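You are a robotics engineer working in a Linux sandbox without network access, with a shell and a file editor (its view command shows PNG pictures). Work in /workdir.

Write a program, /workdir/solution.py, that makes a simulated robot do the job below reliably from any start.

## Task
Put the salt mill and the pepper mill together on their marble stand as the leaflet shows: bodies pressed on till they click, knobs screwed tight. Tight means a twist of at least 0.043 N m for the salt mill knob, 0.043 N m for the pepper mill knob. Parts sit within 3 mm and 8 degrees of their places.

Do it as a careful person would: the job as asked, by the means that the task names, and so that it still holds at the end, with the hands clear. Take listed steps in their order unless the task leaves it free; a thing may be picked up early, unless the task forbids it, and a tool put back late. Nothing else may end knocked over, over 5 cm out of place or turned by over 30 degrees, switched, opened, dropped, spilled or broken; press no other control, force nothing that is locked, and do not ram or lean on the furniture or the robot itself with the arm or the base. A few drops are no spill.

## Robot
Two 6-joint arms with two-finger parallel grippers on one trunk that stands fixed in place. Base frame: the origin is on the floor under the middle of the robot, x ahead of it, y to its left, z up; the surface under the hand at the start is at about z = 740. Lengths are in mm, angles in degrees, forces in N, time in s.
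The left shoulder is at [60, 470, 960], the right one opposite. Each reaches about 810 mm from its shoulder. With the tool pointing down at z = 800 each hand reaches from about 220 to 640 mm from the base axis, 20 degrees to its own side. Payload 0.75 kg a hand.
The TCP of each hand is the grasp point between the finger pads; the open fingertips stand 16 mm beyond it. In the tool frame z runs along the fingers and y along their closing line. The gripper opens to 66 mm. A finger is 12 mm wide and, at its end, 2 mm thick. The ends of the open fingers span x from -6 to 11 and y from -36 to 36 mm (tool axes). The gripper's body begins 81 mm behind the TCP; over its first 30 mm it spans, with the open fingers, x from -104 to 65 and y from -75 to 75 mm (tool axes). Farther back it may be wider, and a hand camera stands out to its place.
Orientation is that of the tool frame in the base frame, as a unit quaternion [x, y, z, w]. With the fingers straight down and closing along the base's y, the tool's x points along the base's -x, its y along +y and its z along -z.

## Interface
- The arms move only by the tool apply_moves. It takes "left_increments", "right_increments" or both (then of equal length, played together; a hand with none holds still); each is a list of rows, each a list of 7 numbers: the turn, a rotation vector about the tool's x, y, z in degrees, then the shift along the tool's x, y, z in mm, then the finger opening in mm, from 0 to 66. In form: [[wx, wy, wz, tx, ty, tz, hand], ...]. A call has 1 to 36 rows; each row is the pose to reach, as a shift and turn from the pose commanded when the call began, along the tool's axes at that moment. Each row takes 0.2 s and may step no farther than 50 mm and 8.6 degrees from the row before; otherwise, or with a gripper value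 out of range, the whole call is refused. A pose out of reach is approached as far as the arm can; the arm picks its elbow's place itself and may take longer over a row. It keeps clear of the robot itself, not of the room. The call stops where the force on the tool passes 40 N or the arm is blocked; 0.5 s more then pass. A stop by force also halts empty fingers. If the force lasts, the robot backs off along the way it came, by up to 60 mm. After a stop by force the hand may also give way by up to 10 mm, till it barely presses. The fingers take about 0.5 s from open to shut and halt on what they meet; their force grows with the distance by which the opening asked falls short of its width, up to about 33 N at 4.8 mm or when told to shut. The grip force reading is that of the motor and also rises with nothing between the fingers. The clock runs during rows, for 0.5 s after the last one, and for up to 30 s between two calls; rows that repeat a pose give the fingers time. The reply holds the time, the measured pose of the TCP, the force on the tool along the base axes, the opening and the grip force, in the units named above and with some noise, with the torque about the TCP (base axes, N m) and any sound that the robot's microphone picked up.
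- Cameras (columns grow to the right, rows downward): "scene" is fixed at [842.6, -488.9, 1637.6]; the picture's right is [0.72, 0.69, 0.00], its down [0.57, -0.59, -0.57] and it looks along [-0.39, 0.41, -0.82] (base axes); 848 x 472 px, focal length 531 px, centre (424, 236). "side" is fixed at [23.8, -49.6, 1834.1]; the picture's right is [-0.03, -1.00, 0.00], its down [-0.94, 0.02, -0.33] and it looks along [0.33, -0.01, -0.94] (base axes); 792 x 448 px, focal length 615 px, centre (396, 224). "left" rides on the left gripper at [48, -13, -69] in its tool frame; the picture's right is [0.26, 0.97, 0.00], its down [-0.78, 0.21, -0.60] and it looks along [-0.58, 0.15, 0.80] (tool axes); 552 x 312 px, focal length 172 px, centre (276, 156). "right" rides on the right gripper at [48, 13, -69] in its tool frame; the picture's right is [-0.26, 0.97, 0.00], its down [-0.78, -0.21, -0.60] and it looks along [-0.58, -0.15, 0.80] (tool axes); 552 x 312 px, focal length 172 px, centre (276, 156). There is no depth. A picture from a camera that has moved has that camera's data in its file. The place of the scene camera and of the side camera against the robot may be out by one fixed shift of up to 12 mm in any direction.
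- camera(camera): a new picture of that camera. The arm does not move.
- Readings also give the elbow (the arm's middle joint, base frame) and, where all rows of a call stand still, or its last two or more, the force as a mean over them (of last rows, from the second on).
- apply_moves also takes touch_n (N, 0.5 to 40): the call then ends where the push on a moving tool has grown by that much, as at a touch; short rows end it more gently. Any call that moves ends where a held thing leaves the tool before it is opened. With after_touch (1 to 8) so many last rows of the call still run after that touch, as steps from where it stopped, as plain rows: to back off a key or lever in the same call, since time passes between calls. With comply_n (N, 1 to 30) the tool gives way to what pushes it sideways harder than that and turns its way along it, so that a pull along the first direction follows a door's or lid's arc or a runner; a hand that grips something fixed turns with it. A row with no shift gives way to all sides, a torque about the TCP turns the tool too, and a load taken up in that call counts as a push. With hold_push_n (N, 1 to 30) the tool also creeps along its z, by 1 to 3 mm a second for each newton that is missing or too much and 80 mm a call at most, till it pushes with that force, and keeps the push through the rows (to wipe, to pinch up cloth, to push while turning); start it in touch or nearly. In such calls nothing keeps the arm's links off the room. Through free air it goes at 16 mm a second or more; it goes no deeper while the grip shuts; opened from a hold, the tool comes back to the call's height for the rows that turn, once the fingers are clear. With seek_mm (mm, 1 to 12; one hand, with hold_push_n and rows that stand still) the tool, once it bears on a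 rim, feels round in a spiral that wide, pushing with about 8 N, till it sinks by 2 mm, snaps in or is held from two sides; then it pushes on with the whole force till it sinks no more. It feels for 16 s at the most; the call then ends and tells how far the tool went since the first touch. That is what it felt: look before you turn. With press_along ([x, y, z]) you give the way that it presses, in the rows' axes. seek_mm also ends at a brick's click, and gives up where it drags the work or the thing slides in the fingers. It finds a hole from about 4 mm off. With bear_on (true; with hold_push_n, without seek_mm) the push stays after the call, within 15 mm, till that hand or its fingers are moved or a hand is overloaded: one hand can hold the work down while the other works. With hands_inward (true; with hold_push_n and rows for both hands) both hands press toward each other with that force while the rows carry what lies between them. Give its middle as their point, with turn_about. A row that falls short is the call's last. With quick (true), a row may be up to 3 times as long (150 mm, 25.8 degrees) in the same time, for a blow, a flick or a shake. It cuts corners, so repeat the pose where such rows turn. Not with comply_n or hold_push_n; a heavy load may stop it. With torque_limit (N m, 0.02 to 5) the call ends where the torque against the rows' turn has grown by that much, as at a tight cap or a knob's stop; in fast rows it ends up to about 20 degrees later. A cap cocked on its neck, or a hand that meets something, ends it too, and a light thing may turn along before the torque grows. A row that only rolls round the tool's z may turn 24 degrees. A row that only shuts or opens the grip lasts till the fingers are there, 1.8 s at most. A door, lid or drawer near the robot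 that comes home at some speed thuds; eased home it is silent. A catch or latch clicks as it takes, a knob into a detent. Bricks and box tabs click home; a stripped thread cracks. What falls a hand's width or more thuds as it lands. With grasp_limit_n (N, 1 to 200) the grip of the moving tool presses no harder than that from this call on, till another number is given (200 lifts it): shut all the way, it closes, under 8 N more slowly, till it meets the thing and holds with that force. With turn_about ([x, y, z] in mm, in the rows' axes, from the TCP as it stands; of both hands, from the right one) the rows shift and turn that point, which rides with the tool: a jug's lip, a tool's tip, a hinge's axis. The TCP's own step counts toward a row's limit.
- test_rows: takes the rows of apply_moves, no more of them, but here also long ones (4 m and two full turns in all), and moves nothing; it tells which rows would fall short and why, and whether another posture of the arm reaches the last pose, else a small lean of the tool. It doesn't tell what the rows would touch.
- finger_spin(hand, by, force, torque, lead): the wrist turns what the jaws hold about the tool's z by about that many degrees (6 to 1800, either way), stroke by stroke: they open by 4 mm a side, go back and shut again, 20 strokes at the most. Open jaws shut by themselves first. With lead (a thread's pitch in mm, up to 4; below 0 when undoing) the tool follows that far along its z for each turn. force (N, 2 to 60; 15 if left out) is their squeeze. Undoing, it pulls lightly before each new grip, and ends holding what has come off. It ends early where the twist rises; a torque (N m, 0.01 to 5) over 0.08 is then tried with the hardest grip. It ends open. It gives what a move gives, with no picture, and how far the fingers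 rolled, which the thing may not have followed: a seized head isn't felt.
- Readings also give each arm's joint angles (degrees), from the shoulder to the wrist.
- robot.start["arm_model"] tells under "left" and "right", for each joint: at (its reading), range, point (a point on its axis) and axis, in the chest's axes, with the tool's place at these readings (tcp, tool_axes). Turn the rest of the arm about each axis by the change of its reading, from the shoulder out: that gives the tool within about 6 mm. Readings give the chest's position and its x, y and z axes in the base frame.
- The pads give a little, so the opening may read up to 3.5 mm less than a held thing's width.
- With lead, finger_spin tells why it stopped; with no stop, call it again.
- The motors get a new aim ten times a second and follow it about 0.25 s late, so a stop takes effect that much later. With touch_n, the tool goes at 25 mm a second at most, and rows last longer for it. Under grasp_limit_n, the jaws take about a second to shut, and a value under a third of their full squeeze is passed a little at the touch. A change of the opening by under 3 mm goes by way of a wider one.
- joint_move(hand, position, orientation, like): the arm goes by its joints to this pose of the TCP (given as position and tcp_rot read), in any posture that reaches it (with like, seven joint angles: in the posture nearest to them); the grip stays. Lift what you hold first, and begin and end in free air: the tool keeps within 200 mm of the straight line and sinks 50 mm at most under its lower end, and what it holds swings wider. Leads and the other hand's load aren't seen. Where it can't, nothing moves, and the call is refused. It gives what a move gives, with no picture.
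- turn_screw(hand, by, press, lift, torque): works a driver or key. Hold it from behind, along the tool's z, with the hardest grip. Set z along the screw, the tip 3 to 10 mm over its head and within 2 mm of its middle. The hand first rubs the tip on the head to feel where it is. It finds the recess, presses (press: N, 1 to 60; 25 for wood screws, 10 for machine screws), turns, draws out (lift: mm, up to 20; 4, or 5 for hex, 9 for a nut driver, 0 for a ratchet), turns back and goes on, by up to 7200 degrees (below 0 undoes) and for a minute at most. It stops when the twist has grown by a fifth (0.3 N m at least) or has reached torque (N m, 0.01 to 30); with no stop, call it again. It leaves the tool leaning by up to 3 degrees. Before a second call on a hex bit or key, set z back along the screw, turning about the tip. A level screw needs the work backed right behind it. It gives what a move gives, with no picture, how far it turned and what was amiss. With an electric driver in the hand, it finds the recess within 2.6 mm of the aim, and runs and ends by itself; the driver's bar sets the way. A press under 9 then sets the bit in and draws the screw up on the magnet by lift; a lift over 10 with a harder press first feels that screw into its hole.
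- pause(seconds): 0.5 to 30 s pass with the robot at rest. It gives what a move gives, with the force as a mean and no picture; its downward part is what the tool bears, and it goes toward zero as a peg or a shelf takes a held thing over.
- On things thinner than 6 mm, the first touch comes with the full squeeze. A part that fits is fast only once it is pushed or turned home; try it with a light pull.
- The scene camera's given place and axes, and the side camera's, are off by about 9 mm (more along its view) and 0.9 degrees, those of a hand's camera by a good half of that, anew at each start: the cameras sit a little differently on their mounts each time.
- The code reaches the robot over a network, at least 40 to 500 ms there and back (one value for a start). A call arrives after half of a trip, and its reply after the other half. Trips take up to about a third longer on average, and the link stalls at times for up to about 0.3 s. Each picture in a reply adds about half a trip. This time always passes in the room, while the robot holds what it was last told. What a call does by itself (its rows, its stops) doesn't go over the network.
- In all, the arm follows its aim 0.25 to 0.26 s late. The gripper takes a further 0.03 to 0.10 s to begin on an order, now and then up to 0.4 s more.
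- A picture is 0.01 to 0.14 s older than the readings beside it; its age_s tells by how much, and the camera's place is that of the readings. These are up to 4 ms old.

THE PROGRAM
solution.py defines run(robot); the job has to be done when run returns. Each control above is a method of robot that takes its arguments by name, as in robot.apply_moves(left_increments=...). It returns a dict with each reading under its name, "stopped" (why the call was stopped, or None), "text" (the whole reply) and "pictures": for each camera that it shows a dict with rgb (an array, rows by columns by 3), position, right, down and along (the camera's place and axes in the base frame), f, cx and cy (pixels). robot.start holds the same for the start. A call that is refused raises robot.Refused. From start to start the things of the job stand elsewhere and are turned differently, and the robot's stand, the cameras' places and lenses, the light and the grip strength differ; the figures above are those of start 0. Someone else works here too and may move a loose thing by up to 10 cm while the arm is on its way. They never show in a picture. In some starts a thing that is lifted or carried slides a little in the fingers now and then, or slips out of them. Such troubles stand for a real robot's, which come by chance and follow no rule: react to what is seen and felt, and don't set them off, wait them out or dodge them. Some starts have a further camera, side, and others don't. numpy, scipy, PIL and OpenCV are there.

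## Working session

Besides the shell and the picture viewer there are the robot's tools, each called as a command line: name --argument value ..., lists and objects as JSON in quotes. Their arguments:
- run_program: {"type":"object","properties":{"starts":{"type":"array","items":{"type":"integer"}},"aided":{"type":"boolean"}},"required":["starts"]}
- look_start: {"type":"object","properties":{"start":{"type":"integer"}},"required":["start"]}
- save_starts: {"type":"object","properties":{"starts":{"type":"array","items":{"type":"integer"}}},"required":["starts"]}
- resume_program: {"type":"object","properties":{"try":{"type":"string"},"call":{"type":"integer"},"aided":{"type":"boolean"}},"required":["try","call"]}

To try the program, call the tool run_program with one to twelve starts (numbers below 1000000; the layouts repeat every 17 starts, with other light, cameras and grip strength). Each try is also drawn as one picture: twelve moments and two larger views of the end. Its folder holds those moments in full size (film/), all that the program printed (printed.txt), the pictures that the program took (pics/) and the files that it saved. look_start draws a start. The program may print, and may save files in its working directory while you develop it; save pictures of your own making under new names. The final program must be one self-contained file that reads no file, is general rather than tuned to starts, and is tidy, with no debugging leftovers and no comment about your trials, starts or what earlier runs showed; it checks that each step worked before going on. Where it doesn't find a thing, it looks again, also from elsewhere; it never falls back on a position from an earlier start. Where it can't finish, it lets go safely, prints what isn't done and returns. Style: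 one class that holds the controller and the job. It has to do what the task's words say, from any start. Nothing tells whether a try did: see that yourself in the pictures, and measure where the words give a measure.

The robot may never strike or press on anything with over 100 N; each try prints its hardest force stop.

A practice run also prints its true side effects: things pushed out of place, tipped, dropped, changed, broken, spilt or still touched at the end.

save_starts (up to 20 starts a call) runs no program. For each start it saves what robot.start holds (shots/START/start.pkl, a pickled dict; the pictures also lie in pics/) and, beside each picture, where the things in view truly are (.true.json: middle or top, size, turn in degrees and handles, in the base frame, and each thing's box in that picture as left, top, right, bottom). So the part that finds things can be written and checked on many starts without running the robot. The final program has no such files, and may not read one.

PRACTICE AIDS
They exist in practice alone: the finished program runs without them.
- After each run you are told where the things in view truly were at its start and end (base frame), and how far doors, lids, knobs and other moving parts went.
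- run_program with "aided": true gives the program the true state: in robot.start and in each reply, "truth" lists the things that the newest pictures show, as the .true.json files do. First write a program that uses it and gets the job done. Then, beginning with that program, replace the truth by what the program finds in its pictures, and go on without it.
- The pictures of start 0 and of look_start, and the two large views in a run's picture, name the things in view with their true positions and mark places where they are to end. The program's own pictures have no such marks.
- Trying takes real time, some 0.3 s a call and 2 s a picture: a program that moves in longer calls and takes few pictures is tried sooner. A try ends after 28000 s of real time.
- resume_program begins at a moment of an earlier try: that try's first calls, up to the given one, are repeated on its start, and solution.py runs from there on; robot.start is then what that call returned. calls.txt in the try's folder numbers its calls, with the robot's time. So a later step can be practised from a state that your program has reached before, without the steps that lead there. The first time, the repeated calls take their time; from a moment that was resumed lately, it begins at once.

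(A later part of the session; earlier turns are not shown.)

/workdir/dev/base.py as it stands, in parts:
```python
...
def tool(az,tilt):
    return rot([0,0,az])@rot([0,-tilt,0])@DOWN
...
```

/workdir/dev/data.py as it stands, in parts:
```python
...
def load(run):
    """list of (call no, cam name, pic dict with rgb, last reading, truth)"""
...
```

```bash
cd /workdir; cat dev/base.py; cat dev/exp.py
```

```text
import os, sys, time, pickle
import numpy as np
from scipy.spatial.transform import Rotation as Rot
np.set_printoptions(precision=2, suppress=True, linewidth=200)
DOWN=np.diag([-1.,1,-1])
def rot(v): return Rot.from_rotvec(v,degrees=True).as_matrix()
def rvec(R): return Rot.from_matrix(R).as_rotvec(degrees=True)
J=[0,1,3,4,5,6]
class Kin:
    def __init__(s,m,chest):
        s.q0=np.array(m['at'])[J]; s.pt=np.array(m['point'])[J]+chest; s.ax=np.array(m['axis'])[J]
        s.ax/=np.linalg.norm(s.ax,axis=1)[:,None]
        s.tcp=np.array(m['tcp'])+chest; s.R0=Rot.from_matrix(np.array(m['tool_axes']).T).as_matrix()
        s.range=np.array(m['range'])[J]
    def fk(s,q,jac=False):
        R=np.eye(3); t=np.zeros(3); A=[];P=[]
        for a,p,d in zip(s.ax,s.pt,q-s.q0):
            A.append(R@a);P.append(R@p+t)
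            Rj=rot(a*d); t=t+R@(p-Rj@p); R=R@Rj
        p=R@s.tcp+t; Rt=R@s.R0
        if jac:
            A=np.array(A);P=np.array(P)
            return p,Rt,np.vstack([np.cross(A,p-P).T*np.pi/180,A.T])
        return p,Rt
    def ik(s,p,R,q):
        q=np.array(q,float)
        for i in range(30):
            p1,R1,Jm=s.fk(q,True)
            e=np.r_[p-p1,rvec(R@R1.T)]
            if np.abs(e).max()<1e-4: break
            d=np.linalg.solve(Jm.T@Jm+1e-4*np.eye(6),Jm.T@e)
            q+=d*min(1,20/np.abs(d).max())
        return q
class Rob:
    def __init__(s,robot):
        s.r=robot; s.last=robot.start; s.log=[]; s.n=0
        am=robot.start.get('arm_model')
        if am is None:
            am=pickle.load(open('/workdir/shots/0/start.pkl','rb'))['arm_model']
        s.kin={h:Kin(am[h],np.array([0,0,960.])) for h in ('left','right')}
        s.cmd={h:[s.pos(h),s.ori(h)] for h in ('left','right')}
        s.grip={h:66. for h in ('left','right')}
        s.truth=robot.start.get('truth')
        s.log.append(('start',{},s.strip(robot.start)))
    def strip(s,r):
        d={k:v for k,v in r.items() if k not in('pictures',)}
        d['pictures']={c:{k:v for k,v in p.items() if k!='rgb'} for c,p in r['pictures'].items()}
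        return d
    def call(s,name,**kw):
        r=getattr(s.r,name)(**kw); s.n+=1
        s.log.append((name,kw,s.strip(r)))
        if 'left_position' in r: s.last=r
        if 'truth' in r: s.truth=r['truth']
        return r
    def save(s): pickle.dump(s.log,open('log.pkl','wb'))
    def pos(s,h): return np.array(s.last[h+'_position'])
    def ori(s,h): return Rot.from_quat(s.last[h+'_tcp_rot']).as_matrix()
    def q(s,h): return np.array(s.last[h+'_joint angles'])[J]
    def cam(s,c): return s.call('camera',camera=c)['pictures'][c]
    def jmove(s,h,p,R):
        r=s.call('joint_move',hand=h,position=list(map(float,p)),orientation=list(map(float,Rot.from_matrix(R).as_quat())))
        s.cmd[h]=[np.array(p,float),R]; return r
    def rows(s,h,poses,grip=None,**kw):
        p0,R0=s.cmd[h]
        if grip is not None: s.grip[h]=grip
        rows=[[*map(float,rvec(R0.T@R)),*map(float,R0.T@(p-p0)),float(s.grip[h])] for p,R in poses]
        r=s.call('apply_moves',**{h+'_increments':rows},**kw)
        s.cmd[h]=[np.array(poses[-1][0],float),poses[-1][1]]
        return r
    def line(s,h,p,R=None,step=40,astep=8,hold=0,**kw):
        p0,R0=s.cmd[h]; p=np.array(p,float)
        if R is None: R=R0
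        w=rvec(R@R0.T); n=int(max(1,np.ceil(np.linalg.norm(p-p0)/step),np.ceil(np.linalg.norm(w)/astep)))
        poses=[(p0+(p-p0)*i/n,rot(w*i/n)@R0) for i in range(1,n+1)]+[(p,R)]*hold
        for i in range(0,len(poses),36):
            r=s.rows(h,poses[i:i+36],**kw)
            if r['stopped']: print('STOPPED',r['stopped']); break
        return r
    def thing(s,name,near=None):
        l=[t for t in s.truth if t['name']==name]
        if near is not None: l.sort(key=lambda t:np.linalg.norm(np.array(t['centre'][:2])-near[:2]))
        return l[0] if l else None
SH={'left':np.array([60,470,960.]),'right':np.array([60,-470,960.])}
def tool(az,tilt):
    return rot([0,0,az])@rot([0,-tilt,0])@DOWN
def azim(h,p): d=np.array(p[:2])-SH[h][:2]; return np.degrees(np.arctan2(d[1],d[0]))
def reach(h,p,R): return np.linalg.norm(np.array(p)-199.7*R[:,2]-SH[h])
def boxpts(x,y,z,st=15):
    return np.array(np.meshgrid(*[np.linspace(a,b,int((b-a)/st)+2) for a,b in (x,y,z)])).reshape(3,-1).T
GP=np.vstack([boxpts((-35,35),(-75,75),(-111,-81)),boxpts((-104,-35),(-25,25),(-125,-81)),boxpts((35,65),(-28,28),(-100,-55)),boxpts((-35,35),(-35,35),(-230,-111))]+
   [boxpts((-6-(16-z)*.27,11+(16-z)*.27),(s*39-6,s*39+6),(z,z)) for z in range(-80,17,12) for s in (1,-1)])
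def clearance(T,p,R):
    P=GP@R.T+p; c=(P[:,2]-752).min()
    for t in T:
        r=max(t['size'][:2])/2 if t['tilt']<45 else max(t['size'])/2
        d=np.linalg.norm(P[:,:2]-t['centre'][:2],axis=1)-r
        c=min(c,np.maximum(d,P[:,2]-t['foot_top_z'][1]).min())
    c=min(c,(600+(P[:,2]-740)*.4-P[:,0]).min())
    return c
from base import *
OFF=np.array([0,-2.8,0])
class Ex(Rob):
    def setup(s,run):
        C=pickle.load(open('/workdir/dev/cal.pkl','rb')); s.dq={h:C[run,h][:6] for h in ('left','right')}
        s.std=set(s.last)|{'truth'}
    def true(s,h):
        k=s.kin[h]; q=s.q(h); p0,R0=k.fk(q); p1,R1=k.fk(q+s.dq[h])
        R=R1@R0.T@s.ori(h); return s.pos(h)+p1-p0+R@OFF,R
    def toread(s,h,p,R):
        k=s.kin[h]; q=k.ik(p-R@OFF,R,s.q(h)); return k.fk(q-s.dq[h])
    def sync(s,h): s.cmd[h]=[s.pos(h),s.ori(h)]
    def go(s,h,p,R,up=0,**kw):
        """relative move so that measured pose ends near target"""
        pr,Rr=s.toread(h,np.array(p,float),R)
        assert reach(h,pr,Rr)<603,reach(h,pr,Rr)
        s.sync(h); return s.line(h,pr+[0,0,up],Rr,**kw)
    def jgo(s,h,p,R):
        pr,Rr=s.toread(h,np.array(p,float),R)
        assert reach(h,pr,Rr)<603,reach(h,pr,Rr)
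        return s.jmove(h,pr+[0,0,8],Rr)
    def shift(s,h,d,w=(0,0,0),**kw):
        s.sync(h); pt,Rt=s.true(h); pr,Rr=s.toread(h,pt+d,rot(w)@Rt); p0,R0=s.toread(h,pt,Rt); s.cmd[h]=[p0,R0]
        return s.line(h,pr,Rr,**kw)
    def swing(s,h,e,P,dz=0,**kw):
        pt,Rt=s.true(h); W=pt-199.7*Rt[:,2]; a=P-W
        d=np.r_[e,-(a[:2]@e)/a[2]]; w=np.degrees(np.cross(a,d)/(a@a))
        return s.shift(h,W+rot(w)@(pt-W)-pt+[0,0,dz],w,**kw)
    def fine(s,h,off,xy,tol=.5,n=6):
        for i in range(n+1):
            pt,Rt=s.true(h); P=pt+Rt@off; e=np.array(xy[:2])-P[:2]
            if np.hypot(*e)<tol or i==n: break
            s.swing(h,e*.85,P)
        print('  fine',i,e,round(P[2],1)); return P
    def lower(s,h,off,xy,z,tol=.5,step=10):
        for i in range(14):
            pt,Rt=s.true(h); P=pt+Rt@off; e=np.array(xy[:2])-P[:2]; dz=z-P[2]
            if dz>-1.5: break
            dz=max(dz*.8,dz-0,-40) if dz<-8 else dz
            dz=dz+4 if dz<-12 else dz
            if np.hypot(*e)>4: s.shift(h,np.r_[e,dz],step=step)
            else: s.swing(h,e*.85,P,dz,step=step)
        return s.fine(h,off,xy,tol)
    def show(s,h,tag,*names):
        r=s.last; pt,Rt=s.true(h)
        print('#%d'%s.n,tag,np.round(pt,1),'F',r[h+'_wrist_force'],'g',r[h+'_grip_width'],r[h+'_finger_force'],r['stopped'] or '',
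          {k:v for k,v in r.items() if k not in s.std and 'allow' not in k and 'mean force' not in k} or '')
        for n in names:
            t=s.thing(n,pt); print('      ',n,t and (t['centre'],t['yaw'],t['tilt'],t['foot_top_z']))
    def grab(s,h,g,**kw): return s.rows(h,[tuple(s.cmd[h])],grip=g,**kw)
    def pick(s,h,c,ztcp,R,op=66,high=1010,**kw):
        s.grip[h]=op
        s.jgo(h,[c[0],c[1],high],R); s.grab(h,op)
        s.lower(h,np.zeros(3),c,ztcp+25,2,30)
        s.lower(h,np.zeros(3),c,ztcp,.7)
        s.grab(h,0,**kw)
    def up(s,h,z):
        for i in range(3):
            dz=z-s.true(h)[0][2]
            if dz<8: break
            s.shift(h,[0,0,dz+12],step=15)
    def offset(s,h,name,H):
        pt,Rt=s.true(h); t=s.thing(name,pt); return Rt.T@(np.array(t['centre'])-[0,0,H/2]-pt)
    def push(s,h,n=8,rows=3,**kw):
        s.sync(h); a=s.true(h)[1].T@[0,0,-1.]
        return s.rows(h,[tuple(s.cmd[h])]*rows,hold_push_n=n,press_along=list(map(float,a)),**kw)
    def jstep(s,h,P,e,dz,n=1,**kw):
        """shoulder down by dz, wrist takes out lateral error e of point P"""
        k=s.kin[h]; q=k.ik(s.pos(h),s.ori(h),s.q(h)); p,R,Jm=k.fk(q+s.dq[h],True)
        Jp=Jm[:3]+np.cross(np.radians(Jm[3:].T),P-p).T
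        d=np.zeros(6); d[1]=dz/Jp[2,1]
        A=Jp[:2][:,[3,4]]; d[[3,4]]=np.linalg.solve(A.T@A+.1*np.eye(2),A.T@e)
        d[5]=-(Jm[5]@d)/Jm[5,5]
        s.cmd[h]=list(k.fk(q)); return s.rows(h,[k.fk(q+d*(i+1)/n) for i in range(n)],**kw)
    def sink(s,h,off,xy,z,name=None,step=2.5,stall=10,n=40):
        lag=0; pt,Rt=s.true(h); P=pt+Rt@off
        for i in range(n):
            e=np.array(xy[:2])-P[:2]; z0=P[2]
            s.jstep(h,P,np.clip(e*.7,-1.5,1.5),-step)
            pt,Rt=s.true(h); P=pt+Rt@off; lag=max(0,lag+step-(z0-P[2]))
            t=s.thing(name,pt) if name else None
            print('   sink',np.round(P-np.r_[xy[:2],0],1),'lag %.1f'%lag,s.last[h+'_wrist_force'],t and (t['centre'],t['tilt']),s.last.get('heard',''))
            if P[2]<z or lag>stall: break
    def level(s,h,R,P_off):
        pt,Rt=s.true(h); w=rvec(R@Rt.T); P=pt+Rt@P_off
        s.shift(h,P+rot(w)@(pt-P)-pt,w)
    def place(s,h,off,xy,z,R,tol=.6):
        """bring point off to (xy,z) from above, keeping orientation R"""
        for i in range(14):
            pt,Rt=s.true(h); P=pt+Rt@off; e=np.array(xy[:2])-P[:2]; dz=z-P[2]; w=rvec(R@Rt.T)
            if dz>-1.5: break
            dz=dz*.6 if dz<-10 else dz*.9
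            if dz<-4 and (np.hypot(*e)>2 or np.linalg.norm(w)>.8): s.shift(h,P+rot(w)@(pt-P)-pt+np.r_[e,dz],w,step=8)
            else: s.swing(h,e*.7,P,dz,step=4)
        P=s.fine(h,off,xy,tol); print('  w',rvec(R@s.true(h)[1].T)); return P
    def fetch(s,h,N,dz,TL,op=66,force=25,near=None,high=1010,az=None):
        t=s.thing(N,near); c=np.array(t['centre']); R=tool(azim(h,c) if az is None else az,TL); s.grip[h]=op
        s.jgo(h,[c[0],c[1],high],R); s.grab(h,op)
        s.place(h,np.zeros(3),c,c[2]+dz,R,.8); s.grab(h,0,grasp_limit_n=force); s.show(h,'grab',N)
        s.R0=s.true(h)[1]; s.ax=s.R0.T@[0,0,1.]; s.az0=azim(h,c) if az is None else az
    def carry(s,h,N,H,xy,z,zsafe,az=None):
        pt,Rt=s.true(h); off=Rt.T@(np.array(s.thing(N,pt)['centre'])-pt)-s.ax*H/2
        s.up(h,zsafe-(Rt@off)[2]); R=rot([0,0,(azim(h,xy) if az is None else az)-s.az0])@s.R0
        s.jgo(h,np.r_[xy[:2],zsafe]-R@off,R); offs=[]
        for zz in (z+25,z+8,z):
            pt,Rt=s.true(h); offs.append(Rt.T@(np.array(s.thing(N,pt)['centre'])-pt)-s.ax*H/2); off=np.mean(offs,0)
            s.place(h,off,xy,zz,R,3 if zz>z else .6)
        s.show(h,'over',N); s.R=R; return off
    def tip(s,h,N,H):
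        pt,Rt=s.true(h); t=s.thing(N,pt); c=np.array(t['centre']); a=np.radians(azim(h,c)); rad=np.array([np.cos(a),np.sin(a),0])
        sg=np.sign((c-pt-s.R@s.off0)@rad+1e-9) if t['tilt'] else 0
        return Rt.T@(c-pt+H/2*(sg*np.sin(np.radians(t['tilt']))*rad-[0,0,1]))
    def slide(s,h,off,xy,z,N,step=8,stall=14):
        lag=0
        for i in range(40):
            pt,Rt=s.true(h); P=pt+Rt@off; e=np.array(xy[:2])-P[:2]; dz=max(-step,z-P[2]-1); w=rvec(s.R@Rt.T)*.5
            if P[2]<z or lag>stall: break
            s.shift(h,P+rot(w)@(pt-P)-pt+np.r_[e*.6,dz],w,step=4)
            pt,Rt=s.true(h); P2=pt+Rt@off; lag=max(0,lag-dz-(P[2]-P2[2]))
            t=s.thing(N,pt); sh=s.thing('pepper mill shaft')
            if i%3==0 or lag>5: print('   sl',np.round(P2-np.r_[xy[:2],0],1),'lag %.1f'%lag,s.last[h+'_wrist_force'][2],t and (t['centre'],t['tilt']),sh and sh['tilt'],s.last.get('heard',''))
```

```bash
cd /workdir; cat dev/vis0.py; cat dev/ba.py | head -40; cat dev/data.py dev/view.py dev/lay.py
```

```text
import numpy as np, cv2
from types import SimpleNamespace as NS
from scipy.spatial.transform import Rotation as Rot
cv2.setNumThreads(1)
def rot(v): return cv2.Rodrigues(np.radians(np.asarray(v,float)))[0]
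def rvec(R): return Rot.from_matrix(R).as_rotvec(degrees=True)
PROF={
 'foot':[(0,0),(27,0),(27,12),(20.5,12),(20.5,18),(17.5,18),(17.5,11),(3.3,11),(3.3,3),(0,3)],
 'ring':[(13,0),(17,0),(17,18),(12.5,18),(9.5,11)],
 'spring':[(5,0),(6,0),(6,22),(5,22)],
 'bush':[(4.5,0),(13.5,0),(13.5,8),(19,8),(19,16),(4.5,16)],
 'top':[(3.5,0),(22,0),(24,8),(26,16),(26,20),(24.5,25),(21,29.5),(15,32.5),(8,34),(3.5,34)],
 'knob':[(0,0),(7,0),(8.5,2),(8.5,15),(6,19),(0,19)],
 'body':[(21,0),(27,0),(27,12),(26,22),(23.5,35),(21,48),(20,58),(21,68),(23,79),(24.5,88),(24.5,100),(14,100),(14,30),(21,20)],
 'shaft':[(0,0),(2.5,0),(2.5,7),(11.5,7),(6.5,22),(3.6,22),(3.6,137),(2.4,141),(2.4,155),(0,155)],
 'seat':[(27.7,0),(30.5,0),(30.5,5),(27.7,5)],
}
def solid(prof):
    v=np.array(prof,float); d=np.roll(v,-1,0)-v; L=np.linalg.norm(d,axis=1)
    n=np.c_[d[:,1],-d[:,0]]/L[:,None]; npv=np.roll(n,1,0)
    turn=np.degrees(np.arctan2(npv[:,0]*n[:,1]-npv[:,1]*n[:,0],(npv*n).sum(1)))
    R,H=v[:,0].max(),v[:,1].max()
    g=np.zeros((int(H*4)+9,int(R*4)+5),np.uint8)
    w=v.copy(); w[w[:,0]==0,0]=-2
    cv2.fillPoly(g,[np.round((w*4+[0,4])*16).astype(np.int32)],1,shift=4)
    g=cv2.erode(g,np.ones((3,3),np.uint8))
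    return NS(v=v,d=d,L=L,n=n,npv=npv,turn=turn,R=R,H=H,grid=g>0)
STEPS=np.array([1,2,3,4.5,6,8,10,12,14.5,17,20,23,26,30,34,38,43,48,54,60,68,76,86,96,110])
def inside(s,P):
    r=np.minimum(np.hypot(P[...,0],P[...,1])*4+.5,s.grid.shape[1]-1).astype(int)
    z=np.clip(P[...,2]*4+4.5,0,s.grid.shape[0]-1).astype(int)
    return s.grid[z,r]
def outline(s,eye,gap):
    """points, tangents, outward normals, kind(0 silhouette,1 crease), vertex index & weight of next vertex"""
    er,ph=np.hypot(eye[0],eye[1])+1e-6,np.arctan2(eye[1],eye[0])
    r,z=s.v.T
    m=np.where(r>0,np.maximum(np.round(np.pi*r/gap),4)*2,0).astype(int)
    i=np.repeat(np.arange(len(r)),m); a=(np.arange(m.sum())-np.repeat(np.cumsum(m)-m,m)+.5)*2*np.pi/m[i]
    dr,dz=er*np.cos(a)-r[i],eye[2]-z[i]
    f0=s.npv[i,0]*dr+s.npv[i,1]*dz>0; f1=s.n[i,0]*dr+s.n[i,1]*dz>0
    sil=(f0!=f1)&(s.turn[i]>0); k=sil|(f0&f1&(np.abs(s.turn[i])>40))
    i,a,sil=i[k],a[k]+ph,sil[k]; c,sn=np.cos(a),np.sin(a)
    nb=s.n[i]+s.npv[i]
    P=[np.c_[r[i]*c,r[i]*sn,z[i]]];T=[np.c_[-sn,c,0*c]];N=[np.c_[nb[:,0]*c,nb[:,0]*sn,nb[:,1]]];K=[~sil];I=[i+0.]
    cs=(s.n[:,0]*r-s.n[:,1]*(eye[2]-z))/np.maximum(s.n[:,0]*er,1e-9)
    j=np.nonzero((s.n[:,0]>1e-3)&(np.abs(cs)<1))[0]
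    view=np.hypot(er,eye[2]-z[j])
    m=np.round(s.L[j]*np.abs(s.d[j,1]*er-s.d[j,0]*(eye[2]-z[j])*cs[j])/s.L[j]/view/gap).astype(int)
    t=(np.arange(m.sum())-np.repeat(np.cumsum(m)-m,m)+.5)/np.repeat(m,m); j=np.repeat(j,m)
    for sg in (1,-1):
        a=ph+sg*np.arccos(cs[j]); c,sn=np.cos(a),np.sin(a); rr=r[j]+t*s.d[j,0]
        P.append(np.c_[rr*c,rr*sn,z[j]+t*s.d[j,1]]);T.append(np.c_[s.d[j,0]*c,s.d[j,0]*sn,s.d[j,1]]/s.L[j,None])
        N.append(np.c_[s.n[j,0]*c,s.n[j,0]*sn,s.n[j,1]]);K.append(np.zeros(len(j),bool));I.append(j+t)
    P,T,N,K,I=map(np.concatenate,(P,T,N,K,I))
    ray=eye-P; ray/=np.linalg.norm(ray,axis=1)[:,None]
    st=STEPS[STEPS<max(2*s.R,s.H)+5]
    k=~inside(s,P[:,None]+ray[:,None]*st[:,None]).any(1)
    return P[k],T[k],N[k],K[k],I[k]
MIX=np.array([[1,1,1],[2,-2,0],[1,1,-2]],np.float32)*np.array([[1/3],[.5],[.5]],np.float32)
def prep(p):
    im=np.log(p['rgb'].astype(np.float32)+25)@MIX.T
    R=np.array([p['right'],p['down'],p['along']]).T
    u,_,vt=np.linalg.svd(R)
    return NS(im=cv2.GaussianBlur(im,(0,0),.6),R=u@vt,t=np.array(p['position']),f=p['f'],c=np.array([p['cx'],p['cy']])-.5,rgb=p['rgb'],mask=None)
def project(v,X):
    d=(X-v.t)@v.R; z=np.maximum(d[...,2:],1e-3)
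    return v.c+v.f*d[...,:2]/z,d
def sample(im,uv):
    uv=uv.astype(np.float32)
    return cv2.remap(im,uv[...,0].reshape(len(uv),-1),uv[...,1].reshape(len(uv),-1),cv2.INTER_LINEAR,borderMode=cv2.BORDER_REPLICATE).reshape(*uv.shape[:-1],-1)
def planes(v):
    gx=cv2.Sobel(v.im,cv2.CV_32F,1,0)/8; gy=cv2.Sobel(v.im,cv2.CV_32F,0,1)/8
    xx,xy,yy=[cv2.GaussianBlur((a*b).sum(2),(0,0),.8) for a,b in((gx,gx),(gx,gy),(gy,gy))]
    e=xx+yy; v.noise=np.sqrt(np.percentile(e,35))
    k=1/(e+(4*v.noise)**2)
    v.c2=np.dstack([(xx-yy)*k,2*xy*k])
    if v.mask is not None: v.c2[v.mask]=0
def edges(v,things,gap=2.5):
    out=[]
    for k,t in enumerate(things):
        eye=(v.t-t.p)@t.R; u,d=project(v,t.p+t.R[:,2]*t.s.H/2)
        if d[2]<25 or abs(u[0]-v.c[0])>v.c[0]+60 or abs(u[1]-v.c[1])>v.c[1]+60: continue
        P,T,N,K,I=outline(t.s,eye,gap*d[2]/v.f)
        X=P@t.R.T+t.p; u,d=project(v,X); u2,_=project(v,X+.1*T@t.R.T); tg=u2-u; tg/=np.linalg.norm(tg,axis=1)[:,None]+1e-12
        n=np.c_[tg[:,1],-tg[:,0]]; u3,_=project(v,X+.1*N@t.R.T); n*=np.where(((u3-u)*n).sum(1)<0,-1,1)[:,None]
        ok=(d[:,2]>15)&(u[:,0]>2)&(u[:,1]>2)&(u[:,0]<v.im.shape[1]-3)&(u[:,1]<v.im.shape[0]-3)
        if ok.any(): out.append((X[ok],u[ok],n[ok],K[ok],I[ok],np.full(ok.sum(),k)))
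    if not out: return None
    return NS(**dict(zip(('X','u','n','crease','I','k'),map(np.concatenate,zip(*out)))))
def search(v,e,w):
    s=np.arange(-w-1,w+1.01,.5); tg=np.c_[-e.n[:,1],e.n[:,0]]
    uv=e.u[:,None,None]+e.n[:,None,None]*s[None,:,None,None]+tg[:,None,None]*np.array([-1.3,0,1.3])[None,None,:,None]
    c=sample(v.im,uv).mean(2); g=np.linalg.norm(c[:,2:]-c[:,:-2],axis=2); s=s[1:-1]
    pk=(g[:,1:-1]>=g[:,2:])&(g[:,1:-1]>g[:,:-2]); gm=g[:,1:-1]
    sc=np.where(pk,gm/(gm+4*v.noise)*np.exp(-.5*(s[1:-1]/(w*.7))**2),0)
    j=sc.argmax(1); i=np.arange(len(j)); a,b,c=g[i,j],g[i,j+1],g[i,j+2]
    off=s[j+1]+.5*.5*(a-c)/np.minimum(a-2*b+c,-1e-9)
    wt=np.where(sc[i,j]>0,b**2/(b**2+(3*v.noise)**2),0)
    if v.mask is not None:
        ui=np.round(e.u).astype(int); wt[v.mask[ui[:,1],ui[:,0]]]=0
    return np.clip(off,-w,w),wt
def grad(v,e):
    """change of normal offset per world shift of each point"""
    d=(e.X-v.t)@v.R
    g=np.c_[e.n,-(e.n*d[:,:2]).sum(1)/d[:,2]]*(v.f/d[:,2:])
    return g@v.R.T
def draw(v,e,scale=3,wt=None):
    im=cv2.resize((255*(v.rgb[:,:,::-1]/255.)**.7).astype(np.uint8),None,fx=scale,fy=scale,interpolation=cv2.INTER_CUBIC)
    if e is not None:
      for i,(u,k) in enumerate(zip(e.u,e.crease)):
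        cv2.circle(im,tuple(np.round(((u+.5)*scale-.5)*8).astype(int)),8,(0,255,255) if k else (0,255,0),-1,cv2.LINE_AA,3)
    return im
from pnp import *
import scipy.sparse as sp, scipy.sparse.linalg as spl
np.set_printoptions(precision=2,suppress=True,linewidth=200)
PR={k:np.array(v,float) for k,v in PROF.items()}
PR['seat']=np.array([(27.7,2),(30.5,2),(30.5,5),(27.7,5)])
PR['bush']=np.array([(4.3,0),(13.5,0),(13.5,8),(19,8),(19,15),(18,16),(4.3,16)])
PR['knob']=np.array([(0,0),(7,0),(8.3,1.5),(8.3,15),(5.5,19),(0,19)])
PR['foot']=np.array([(0,0),(27,0),(27,12),(20.5,12),(20.5,18),(17.5,18),(17.5,12),(3.3,12),(3.3,3),(0,3)])
PR['ring']=np.array([(12.5,0),(17,0),(17,18),(12.5,18)])
P0={k:v.copy() for k,v in PR.items()}
views=[];objs={}
for run in ['007_start0','007_start3','007_start10','007_start11']:
    DD=load(run); D={(i,c):(p,T) for i,c,p,l,T in DD}; M={c:fmask(run,c,DD) for c in('left','right')}
    for r in pickle.load(open(f'/workdir/runs/{run}/pnp.pkl','rb')):
        if r['q']<.55 or r['n']<100: continue
        p,T=D[r['i'],r['cam']]; v=prep(p); v.mask=M[r['cam']]; planes(v); del v.c2; v.t,v.R=r['t'],r['R']; v.r=r; v.th=[]
        for t in things(T):
            key=(run,t.name,tuple(np.round(t.p)))
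            if key not in objs: t.p0=t.p.copy(); t.id=len(objs); objs[key]=t
            v.th.append(objs[key])
        views.append(v)
print(len(views),len(objs))
o0=6*len(views); p0=o0+2*len(objs); idx={}
n=p0
for k,v in PR.items(): idx[k]=n; n+=2*len(v)
g0=n; n+=4
G=np.zeros(4)
for it,w in enumerate([2.5,2,2,1.5,1.5,1.5,1.5,1.5]):
    SS={k:solid(v) for k,v in PR.items()}
    for t in objs.values(): t.s=SS[t.kind]
    H=np.zeros((n,n));b=np.zeros(n);tot=0;cnt=0
    for vi,v in enumerate(views):
        th=[t for t in v.th if np.linalg.norm(t.p-v.t)<450]
        e=edges(v,th,2.5)
        if e is None: continue
        off,wt=search(v,e,w); g=grad(v,e); W=wt/(1+(off/(w*.35))**2)**2
        rows=[];cols=[];vals=[];N=len(off);ar=np.arange(N)
        def add(c,val): rows.append(ar);cols.append(np.broadcast_to(c,N));vals.append(val)
        Jc=-np.c_[g,np.cross(e.X-v.t,g)*np.pi/180]
        for j in range(6): add(6*vi+j,Jc[:,j])
import pickle,glob,cv2,numpy as np,json,os
def load(run):
    """list of (call no, cam name, pic dict with rgb, last reading, truth)"""
    L=pickle.load(open(f'/workdir/runs/{run}/log.pkl','rb')); out=[]; last=None
    F={c:sorted(glob.glob(f'/workdir/runs/{run}/pics/*_{c}.png'),key=lambda f:int(os.path.basename(f).split('_')[0])) for c in ('left','right','scene','side')}
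    for i,(n,kw,r) in enumerate(L):
        if 'left_position' in r: last=r
        for c,p in r['pictures'].items():
            p=dict(p); p['rgb']=cv2.imread(F[c].pop(0))[:,:,::-1].copy()
            out.append((i,c,p,last,r.get('truth')))
    return out
def proj(p,X):
    d=np.asarray(X,float)-p['position']; z=d@p['along']
    return np.stack([p['cx']+p['f']*(d@p['right'])/z,p['cy']+p['f']*(d@p['down'])/z],-1),z
import sys,glob,cv2,numpy as np,os
def sheet(files,out,cols=3,scale=1.0,crop=None):
    ims=[]
    for f in files:
        im=cv2.imread(f) if isinstance(f,str) else f
        if crop: im=im[crop[1]:crop[3],crop[0]:crop[2]]
        if scale!=1: im=cv2.resize(im,None,fx=scale,fy=scale,interpolation=cv2.INTER_CUBIC)
        im=im.copy()
        if isinstance(f,str): cv2.putText(im,os.path.basename(f)[:-4],(4,14),0,.5,(0,255,0),1)
        ims.append(im)
    H=max(i.shape[0] for i in ims);W=max(i.shape[1] for i in ims)
    ims=[cv2.copyMakeBorder(i,0,H-i.shape[0],0,W-i.shape[1],0) for i in ims]
    while len(ims)%cols: ims.append(ims[0]*0)
    cv2.imwrite(out,np.vstack([np.hstack(ims[i:i+cols]) for i in range(0,len(ims),cols)]))
from base import *
import json,glob
def truth(s):
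    out={}
    for f in sorted(glob.glob(f'/workdir/shots/{s}/**/*.true.json',recursive=True)):
        T=json.load(open(f)); T=T if isinstance(T,list) else T['things']
        for t in T: out[t['name'],tuple(t['centre'])]=t
    return list(out.values())
if __name__=='__main__':
  for s in range(17):
    T=truth(s); st=[t for t in T if 'stand' in t['name']][0]; txt=f"{s:2d} stand {st['centre'][0]:.0f},{st['centre'][1]:.0f} yaw {st['yaw']:.0f} "
    for sg,n in((-1,'S'),(1,'P')):
        p=np.array(st['centre'])+rot([0,0,st['yaw']])@[sg*52,7,0]
        txt+=f" {n}: L{np.linalg.norm((p-SH['left'])[:2]):.0f} R{np.linalg.norm((p-SH['right'])[:2]):.0f}"
    print(txt)
    print('     ',' '.join((t['name'][0].upper() if t['name'][0]!='m' else '')+t['name'].split()[-1][:3]+':%.0f/%.0f'%(np.linalg.norm((t['centre']-SH['left'])[:2])/10,np.linalg.norm((t['centre']-SH['right'])[:2])/10)+('t%d'%t['tilt'] if t['tilt'] else '') for t in sorted(T,key=lambda t:t['name']) if t is not st))
```

View /workdir/start0/pics/000_scene.png

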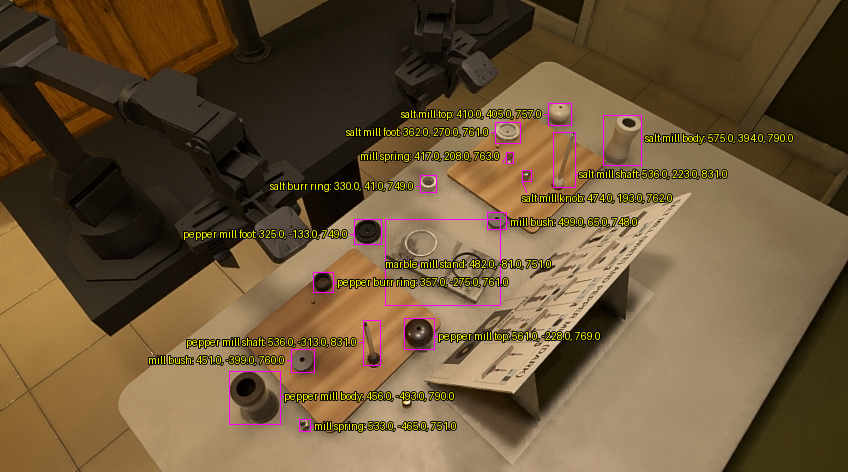

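View /workdir/start0/pics/000_left.png

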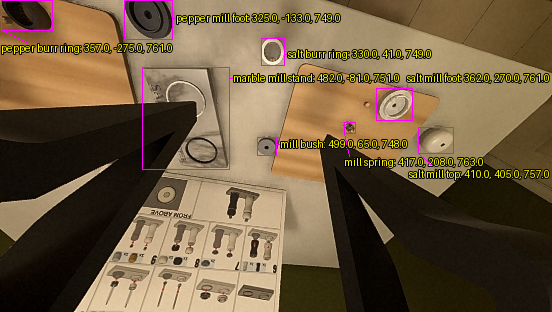

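```bash
cd /workdir/dev; python -c "
import pickle,numpy as np
np.set_printoptions(precision=3,suppress=True,linewidth=200)
for s in (0,5):
  S=pickle.load(open(f'../shots/{s}/start.pkl','rb'))
  print({k:v for k,v in S.items() if 'chest' in k})
  for h in ('left','right') if s==0 else ('left',):
    m=S['arm_model'][h]; print(h,S[h+'_position'],S[h+'_tcp_rot'],S[h+'_joint angles'],S[h+'_elbow'])
    for k,v in m.items(): print('  ',k,v)
print(S['pictures']['left'].keys())
for s in range(17):
  S=pickle.load(open(f'../shots/{s}/start.pkl','rb')); print(s,S['chest position'],S['chest axes'][0],S['left_position'],S['right_position'],S['left_joint angles'][5:],list(S['pictures']))
"; cat pnp.py | head -30; cat em.py | head -30
```

```text
{'chest position': [-0.1, 0.0, 960.0], 'chest axes': [[1.0, -0.0004, 0.0], [0.0004, 1.0, 0.0], [0.0, 0.0, 1.0]]}
left [350.3, 34.0, 993.1] [0.004, 1.0, 0.008, -0.004] [56.4, 37.3, 0.0, 47.0, 0.0, 96.9, 56.0] [187.0, 279.1, 1163.0]
   at [56.35, 37.26, 0.0, 46.98, -0.03, 96.87, 55.96]
   range [[-175.0, 175.0], [-104.0, 70.0], [0.0, 0.0], [2.0, 178.0], [-175.0, 175.0], [-105.0, 126.0], [-175.0, 175.0]]
   point [[60.0, 470.0, -48.0], [60.0, 470.0, 0.0], [60.0, 470.0, 0.0], [186.9, 279.3, 202.7], [297.2, 113.7, 222.8], [352.3, 30.9, 232.8], [351.2, 32.6, 128.1]]
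   axis [[0.0, 0.0, -1.0], [0.8324, 0.5541, 0.0], [0.0, 0.0, 0.0], [0.8324, 0.5541, 0.0], [-0.5513, 0.8282, -0.1004], [0.8324, 0.5542, 0.0006], [0.0103, -0.0165, 0.9998]]
   slides [False, False, False, False, False, False, False]
   tcp [350.3, 34.2, 33.1]
   tool_axes [[-0.9999, 0.006, 0.0096], [0.0061, 0.9998, 0.0164], [-0.0095, 0.0164, -0.9998]]
right [412.4, -368.7, 1047.4] [-0.001, 1.0, -0.002, -0.006] [16.0, 2.0, 0.0, 90.1, 0.0, 88.7, 15.8] [126.9, -451.2, 1258.0]
   at [16.04, 1.97, 0.0, 90.1, 0.03, 88.74, 15.84]
   range [[-175.0, 175.0], [-104.0, 70.0], [0.0, 0.0], [2.0, 178.0], [-175.0, 175.0], [-105.0, 126.0], [-175.0, 175.0]]
   point [[60.0, -470.0, -48.1], [60.0, -470.0, 0.0], [60.0, -470.0, 0.0], [127.1, -450.7, 297.8], [319.2, -395.5, 290.5], [415.3, -367.9, 286.9], [413.8, -368.2, 182.2]]
   axis [[0.0, 0.0, 1.0], [-0.2763, 0.9611, 0.0], [0.0, 0.0, 0.0], [-0.2763, 0.9611, 0.0], [0.9605, 0.2761, -0.0362], [-0.2762, 0.9611, 0.0005], [-0.0138, -0.0034, -0.9999]]
   slides [False, False, False, False, False, False, False]
   tcp [412.6, -368.6, 87.2]
   tool_axes [[-0.9999, -0.0026, 0.013], [-0.0026, 1.0, -0.0034], [-0.013, -0.0034, -0.9999]]
{'chest position': [0.1, 0.1, 959.9], 'chest axes': [[1.0, -0.0004, 0.0], [0.0004, 1.0, 0.0], [0.0, 0.0, 1.0]]}
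left [367.2, 198.3, 1025.5] [0.002, 1.0, 0.004, -0.005] [41.5, 10.5, 0.0, 83.1, 0.1, 87.2, 41.2] [144.9, 395.0, 1243.9]
   at [41.48, 10.54, 0.0, 83.05, 0.06, 87.23, 41.25]
   range [[-175.0, 175.0], [-104.0, 70.0], [0.0, 0.0], [2.0, 178.0], [-175.0, 175.0], [-105.0, 126.0], [-175.0, 175.0]]
   point [[60.0, 470.0, -48.0], [60.0, 470.0, 0.0], [60.0, 470.0, 0.0], [145.0, 394.9, 284.0], [294.5, 262.7, 271.5], [369.3, 196.6, 265.2], [368.1, 197.5, 160.5]]
   axis [[0.0, 0.0, -1.0], [0.6623, 0.7492, 0.0], [0.0, 0.0, 0.0], [0.6623, 0.7492, 0.0], [-0.7477, 0.661, 0.0626], [0.6623, 0.7493, -0.0011], [0.0114, -0.0087, 0.9999]]
   slides [False, False, False, False, False, False, False]
   tcp [367.1, 198.3, 65.5]
   tool_axes [[-0.9999, 0.0031, 0.0106], [0.0032, 1.0, 0.0086], [-0.0106, 0.0087, -0.9999]]
dict_keys(['position', 'right', 'down', 'along', 'f', 'cx', 'cy', 'age_s', 'rgb'])
0 [-0.1, 0.0, 960.0] [1.0, -0.0004, 0.0] [350.3, 34.0, 993.1] [412.4, -368.7, 1047.4] [96.9, 56.0] ['scene', 'right', 'left', 'side']
1 [-0.1, 0.2, 960.0] [1.0, -0.0004, 0.0] [331.3, 121.8, 1011.4] [348.9, -229.7, 1057.9] [87.4, 51.9] ['scene', 'right', 'left', 'side']
2 [-0.3, -0.1, 959.9] [1.0, -0.0004, 0.0] [286.1, 32.6, 1040.4] [355.9, -218.8, 1065.7] [100.4, 62.3] ['scene', 'right', 'left', 'side']
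3 [-0.0, -0.0, 960.0] [1.0, -0.0004, 0.0] [335.9, 106.0, 1008.4] [364.7, -298.8, 986.4] [88.7, 52.5] ['scene', 'right', 'left', 'side']
4 [-0.1, 0.0, 960.0] [1.0, -0.0004, 0.0] [327.3, 133.2, 1040.1] [276.4, -81.9, 1046.7] [91.8, 51.3] ['scene', 'right', 'left', 'side']
5 [0.1, 0.1, 959.9] [1.0, -0.0004, 0.0] [367.2, 198.3, 1025.5] [269.7, -102.5, 1060.7] [87.2, 41.2] ['scene', 'right', 'left', 'side']
6 [0.0, -0.0, 960.0] [1.0, -0.0004, 0.0] [278.2, 76.4, 1075.9] [263.4, -119.6, 1066.3] [101.1, 60.6] ['scene', 'right', 'left', 'side']
7 [-0.1, 0.0, 959.9] [1.0, -0.0004, 0.0] [379.2, 172.7, 991.4] [325.2, -135.4, 1008.7] [83.5, 42.7] ['scene', 'right', 'left', 'side']
8 [0.0, -0.2, 959.9] [1.0, 0.0, 0.0] [353.0, 224.1, 1058.5] [334.3, -111.7, 1025.6] [91.7, 39.8] ['scene', 'right', 'left', 'side']
9 [-0.0, -0.1, 959.8] [1.0, 0.0, 0.0] [379.0, 174.2, 998.8] [335.3, -108.0, 1009.3] [84.5, 42.6] ['scene', 'right', 'left', 'side']
10 [-0.0, -0.3, 959.9] [1.0, 0.0, 0.0] [347.1, 60.6, 1003.7] [333.2, -251.8, 1027.6] [94.0, 54.7] ['scene', 'right', 'left', 'side']
11 [-0.1, -0.2, 960.0] [1.0, -0.0004, 0.0] [333.0, 116.7, 981.9] [355.4, -219.2, 1064.4] [82.5, 52.0] ['scene', 'right', 'left', 'side']
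12 [-0.0, 0.0, 960.0] [1.0, -0.0004, 0.0] [338.6, 99.2, 1003.0] [433.1, -279.1, 1011.6] [88.3, 52.9] ['scene', 'right', 'left', 'side']
13 [-0.3, 0.1, 960.2] [1.0, -0.0004, 0.0] [383.0, 629.4, 942.4] [390.2, -393.8, 1041.6] [70.1, -26.2] ['scene', 'right', 'left', 'side']
14 [-0.0, 0.0, 960.0] [1.0, -0.0004, 0.0] [416.1, 235.1, 1009.6] [273.9, -90.6, 1080.2] [85.7, 33.2] ['scene', 'right', 'left', 'side']
15 [0.1, 0.2, 960.1] [1.0, -0.0004, 0.0] [339.5, 95.0, 999.8] [321.5, -266.9, 1083.4] [88.2, 53.0] ['scene', 'right', 'left', 'side']
16 [0.0, -0.1, 960.1] [1.0, -0.0004, 0.0] [338.3, 99.6, 976.6] [374.8, -181.8, 980.5] [83.6, 52.8] ['scene', 'right', 'left', 'side']
from vis0 import *
import vis0
from data import load
from view import sheet
import pickle,sys
S={k:solid(p) for k,p in PROF.items()}
SEAT=(50,10)
def things(T,S=S):
    out=[]
    for t in T:
        k=t['name'].split()[-1]; c=np.array(t['centre'])
        if k=='stand':
            R=rot([0,0,t['yaw']])
            for sg in(-1,1): out.append(NS(s=S['seat'],R=R,p=np.r_[c[:2],758]+R@[sg*SEAT[0],SEAT[1],0],name='seat',kind='seat',sg=sg))
        elif t['tilt']==0: out.append(NS(s=S[k],R=np.eye(3),p=np.r_[c[:2],t['foot_top_z'][0]],name=t['name'],kind=k))
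    return out
def fmask(run,cam,D):
    ims=np.array([p['rgb'].mean(2) for i,c,p,l,T in D if c==cam])
    m=(np.percentile(ims,85,axis=0)<np.percentile(ims,85)*.45).astype(np.uint8)
    m=cv2.morphologyEx(m,cv2.MORPH_OPEN,np.ones((3,3),np.uint8))
    return cv2.dilate(m,np.ones((7,7),np.uint8))>0
def refine(v,th,ws=(6,4,3,2,2,1.5,1.5),prior=(15,5)):
    t0,R0=v.t.copy(),v.R.copy()
    for w in ws:
        e=edges(v,th)
        if e is None: return None
        off,wt=search(v,e,w); g=grad(v,e)
        J=-np.c_[g,np.cross(e.X-v.t,g)*np.pi/180]
        x=np.zeros(6); Pi=np.diag([prior[0]**-2.]*3+[prior[1]**-2.]*3); x0=np.r_[v.t-t0,rvec(v.R@R0.T)]
        for it in range(4):
from base import *
import collections
V=pickle.load(open('ba.pkl','rb'))
am=pickle.load(open('/workdir/shots/0/start.pkl','rb'))['arm_model']
K={h:Kin(am[h],np.array([0,0,960.])) for h in am}
by=collections.defaultdict(list)
for r in V: by[r['run'],r['cam']].append(r)
def chain(k,q):
    R=np.eye(3); t=np.zeros(3); A=[];P=[]
    for a,p,d in zip(k.ax,k.pt,q-k.q0):
        A.append(R@a);P.append(R@p+t); Rj=rot(a*d); t=t+R@(p-Rj@p); R=R@Rj
    return np.array(A),np.array(P),R@k.tcp+t,R@k.R0
def design(h,r,mode):
    q=np.array(r['last'][h+'_joint angles'])[J]; A,P,tcp,Rt=chain(K[h],q); c=r['t0']
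    Jq=np.vstack([np.cross(A,c-P).T*np.pi/180,A.T])
    cols=[Jq,np.vstack([Rt,np.zeros((3,3))]),np.vstack([np.zeros((3,3)),Rt])]; sg=[2]*6+[4]*3+[.5]*3
    masses=[((P[1]+P[2])/2,.8,2),(P[3],.9,3),(P[4]+.35*(tcp-P[4]),1.0,6)]
    tau=np.array([sum(np.dot(np.cross(x-P[j],[0,0,-9.81*m]),A[j])/1000 for x,m,upto in masses if j<upto) for j in range(6)])
    if 'c' in mode: cols.append(Jq[:,1:5]*tau[1:5]); sg+=[.3,.3,1,1]
    if 'g' in mode: cols.append(Jq*(q-[30,20,80,0,50,0])/60); sg+=[.5]*6
    if 'b' in mode: cols.append(np.eye(6)); sg+=[3]*3+[.5]*3
    if 's' in mode: cols.append(Jq[:,1:5]*np.tanh(tau[1:5]/.05)); sg+=[.3]*4
    return np.hstack(cols),np.array(sg),Jq,tau
CAL={}
for mode in ['']:
  print('MODE',mode); tot=[]
  for (run,h),l in by.items():
    H=0;b=0;Ds=[]
    for r in l:
        D,sg,Jq,tau=design(h,r,mode); y=np.r_[r['t']-r['t0'],rvec(r['R']@r['R0'].T)]
```

```bash
mkdir -p /workdir/dev/src && cd /workdir/dev/src && cat > a_geom.py <<'EOF'
"""Assembles a salt mill and a pepper mill on their marble stand.

Lengths are in mm, angles in degrees, poses are 4 x 4 matrices in the base frame.

The hand cameras find the parts by their outlines. One Kalman filter holds the errors of the arms,
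of the cameras and of every thing, so that each picture calibrates the robot and places the parts.
"""
from types import SimpleNamespace as Record

import cv2
import numpy as np
from scipy.spatial.transform import Rotation

RAD = np.pi / 180
UP = np.array([0.0, 0.0, 1.0])


# ---------------------------------------------------------------- poses

def turn(vector):
    """Rotation matrix of a rotation vector."""
    return Rotation.from_rotvec(np.asarray(vector, float) * RAD).as_matrix()


def turn_of(matrix):
    """Rotation vector of a rotation matrix."""
    return Rotation.from_matrix(matrix).as_rotvec() / RAD


def about(axis, angle):
    """Rotation matrices about the coordinate axis 0, 1 or 2."""
    angle = np.asarray(angle, float) * RAD
    i, j = (axis + 1) % 3, (axis + 2) % 3
    out = np.zeros(angle.shape + (3, 3))
    out[..., axis, axis] = 1
    out[..., i, i] = out[..., j, j] = np.cos(angle)
    out[..., j, i] = np.sin(angle)
    out[..., i, j] = -out[..., j, i]
    return out


def pose(place=(0, 0, 0), axes=np.eye(3)):
    place = np.asarray(place, float)
    out = np.zeros(np.broadcast_shapes(place.shape[:-1], axes.shape[:-2]) + (4, 4))
    out[..., :3, :3], out[..., :3, 3], out[..., 3, 3] = axes, place, 1
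    return out


def invert(frame):
    axes = np.swapaxes(frame[..., :3, :3], -1, -2)
    return pose(-(axes @ frame[..., :3, 3:])[..., 0], axes)


def apply(frame, points):
    """Points given in a frame (or in each of several), in the parent's coordinates."""
    points = np.asarray(points, float)
    if points.ndim == 1:
        return frame[..., :3, :3] @ points + frame[..., :3, 3]
    return points @ np.swapaxes(frame[..., :3, :3], -1, -2) + frame[..., None, :3, 3]


def shifted(frame, shift):
    """A pose moved along the base axes."""
    return pose(shift) @ frame


def twist(step):
    """The pose of a small step: three shifts and three turns."""
    return pose(step[..., :3], turn(step[..., 3:]))


def twist_of(frame):
    return np.r_[frame[:3, 3], turn_of(frame[:3, :3])]


def carry_over(frame):
    """Matrix that takes a small step of a parent to the step that a frame fixed in it makes."""
    back = frame[:3, :3].T
    out = np.zeros((6, 6))
    out[:3, :3] = out[3:, 3:] = back
    out[:3, 3:] = back @ np.cross(np.eye(3), frame[:3, 3]).T * RAD
    return out


def norm(vectors):
    return np.sqrt((np.asarray(vectors) ** 2).sum(-1))


def unit(vectors):
    return vectors / (norm(vectors)[..., None] + 1e-12)


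def lean(frame):
    """Angle between the z of a pose and the vertical."""
    return np.arccos(np.clip(frame[..., 2, 2], -1, 1)) / RAD


def upright(frame):
    """The smallest rotation that stands the z of a pose upright."""
    return turn(unit(np.cross(frame[:3, 2] + [1e-9, 0, 0], UP)) * lean(frame))


def pointing(heading, tilt):
    """Tool axes with the fingers down, raised by the tilt towards the heading."""
    return about(2, heading) @ about(1, 180 - np.asarray(tilt, float))


def grid(*axes):
    """All combinations of some values, as one flat array for each."""
    return [a.ravel() for a in np.meshgrid(*axes, indexing="ij")]


# ---------------------------------------------------------------- arms

SHOULDERS = {"left": np.array([60.0, 470.0, 960.0]), "right": np.array([60.0, -470.0, 960.0])}
UPPER_ARM, FOREARM, HAND = 305.94, 300.0, 199.7
# Joints: waist, shoulder, elbow, forearm roll, wrist pitch, hand roll.
JOINT_LOW = np.array([-175, -92.7, -9.3, -175, -105, -175])
JOINT_HIGH = np.array([175, 81.3, 166.7, 175, 126, 175])
JOINT_ZERO = np.array([0, 11.31, -11.31, 0, 0, 0])
JOINT_SIGN = {"left": np.array([-1, 1, 1, -1, 1, -1]), "right": np.ones(6)}


def chain(side, joints):
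    """Tool pose, the places of elbow and wrist, and the joints' axes."""
    waist, shoulder, elbow, roll, pitch, spin = np.moveaxis(joints, -1, 0)
    base = about(2, waist)
    fore = base @ about(1, shoulder + elbow - 90) @ about(0, roll)
    axes = fore @ about(1, pitch) @ about(0, spin) @ about(1, 90)
    middle = SHOULDERS[side] + UPPER_ARM * (base @ about(1, shoulder))[..., 2]
    wrist = middle + FOREARM * fore[..., 0]
    hinges = [base[..., 2], base[..., 1], base[..., 1], fore[..., 0], fore[..., 1], axes[..., 2]]
    return Record(tool=pose(wrist + HAND * axes[..., 2], axes), elbow=middle, wrist=wrist,
                  hinges=np.stack(hinges, -2))


def jacobian(side, joints, point):
    """How a point on the tool shifts and the tool turns, in base axes, for a degree of each joint."""
    arm = chain(side, joints)
    pivots = np.array([SHOULDERS[side]] * 2 + [arm.elbow] + [arm.wrist] * 3)
    return np.vstack([np.cross(arm.hinges, point - pivots).T * RAD, arm.hinges.T])


def solve(side, tool, bend):
    """Joint angles for tool poses, with the wrist bent down (1) or up (-1), and the arm's stretch."""
    axes = tool[..., :3, :3]
    wrist = tool[..., :3, 3] - HAND * axes[..., 2] - SHOULDERS[side]
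    out, height, stretch = norm(wrist[..., :2]), wrist[..., 2], norm(wrist)
    waist = np.arctan2(wrist[..., 1], wrist[..., 0]) / RAD
    cosine = (UPPER_ARM ** 2 + stretch ** 2 - FOREARM ** 2) / (2 * UPPER_ARM * stretch)
    shoulder = np.arctan2(out, height) - np.arccos(np.clip(cosine, -1, 1))
    slope = np.arctan2(UPPER_ARM * np.cos(shoulder) - height, out - UPPER_ARM * np.sin(shoulder))
    m = about(1, -slope / RAD) @ about(2, -waist) @ axes @ about(1, -90)
    angles = [waist * RAD, shoulder, slope - shoulder + np.pi / 2,
              np.arctan2(bend * m[..., 1, 0], -bend * m[..., 2, 0]),
              bend * np.arccos(np.clip(m[..., 0, 0], -1, 1)),
              np.arctan2(bend * m[..., 0, 1], bend * m[..., 0, 2])]
    return np.stack(angles, -1) / RAD, stretch

EOF
cat > /workdir/dev/t_kin.py <<'EOF'
exec(open('/workdir/dev/src/a_geom.py').read())
import pickle
np.set_printoptions(precision=2,suppress=True,linewidth=200)
for run in ['026_start0','007_start3']:
  L=pickle.load(open(f'/workdir/runs/{run}/log.pkl','rb'))
  for h in SHOULDERS:
    E=[]
    for n,kw,r in L:
        if 'left_position' not in r: continue
        T=pose(r[h+'_position'],Rotation.from_quat(r[h+'_tcp_rot']).as_matrix())
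        q=np.delete(r[h+'_joint angles'],2)*JOINT_SIGN[h]+JOINT_ZERO
        q2,_=solve(h,T,np.sign(q[4])); E.append(np.r_[q2-q,twist_of(invert(T)@chain(h,q2).tool),twist_of(invert(T)@chain(h,q).tool)[:3]])
    print(h,np.mean(E,0),np.std(E,0))
print(r['left_tcp_rot'],r['left_position'],[p for n,kw,r in L for p in r['pictures'].values()][-1])
EOF
python /workdir/dev/t_kin.py
```

```text
left [-0.   -0.08  0.11  0.   -0.05 -0.05 -0.    0.    0.    0.   -0.    0.    0.36  0.11  0.3 ] [0.04 0.03 0.04 0.14 0.07 0.11 0.   0.   0.   0.   0.   0.   0.32 0.41 0.14]
right [-0.01 -0.22  0.39  0.02 -0.2  -0.01  0.    0.    0.    0.   -0.   -0.   -0.1  -0.03  0.33] [0.03 0.4  0.79 0.06 0.4  0.13 0.02 0.02 0.   0.   0.   0.   0.25 0.29 0.31]
left [ 0.04 -0.09  0.11 -0.04 -0.07 -0.02 -0.   -0.   -0.    0.   -0.   -0.   -0.15  0.11 -0.01] [0.05 0.05 0.05 0.08 0.06 0.08 0.   0.   0.   0.   0.   0.   0.22 0.29 0.35]
right [-0.03 -0.09  0.13  0.07 -0.07 -0.01 -0.    0.   -0.    0.   -0.    0.   -0.14 -0.18 -0.1 ] [0.06 0.05 0.06 0.09 0.05 0.08 0.   0.   0.   0.   0.   0.   0.22 0.28 0.36]
[0.0, 1.0, -0.003, -0.005] [199.3, 599.7, 1077.1] {'position': array([ 426.4, -111.7,  862.2]), 'right': array([-0.46,  0.89,  0.05]), 'down': array([0.62, 0.28, 0.74]), 'along': array([ 0.64,  0.37, -0.67]), 'f': 172.5, 'cx': 276.0, 'cy': 156.0, 'age_s': 0.046}
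```

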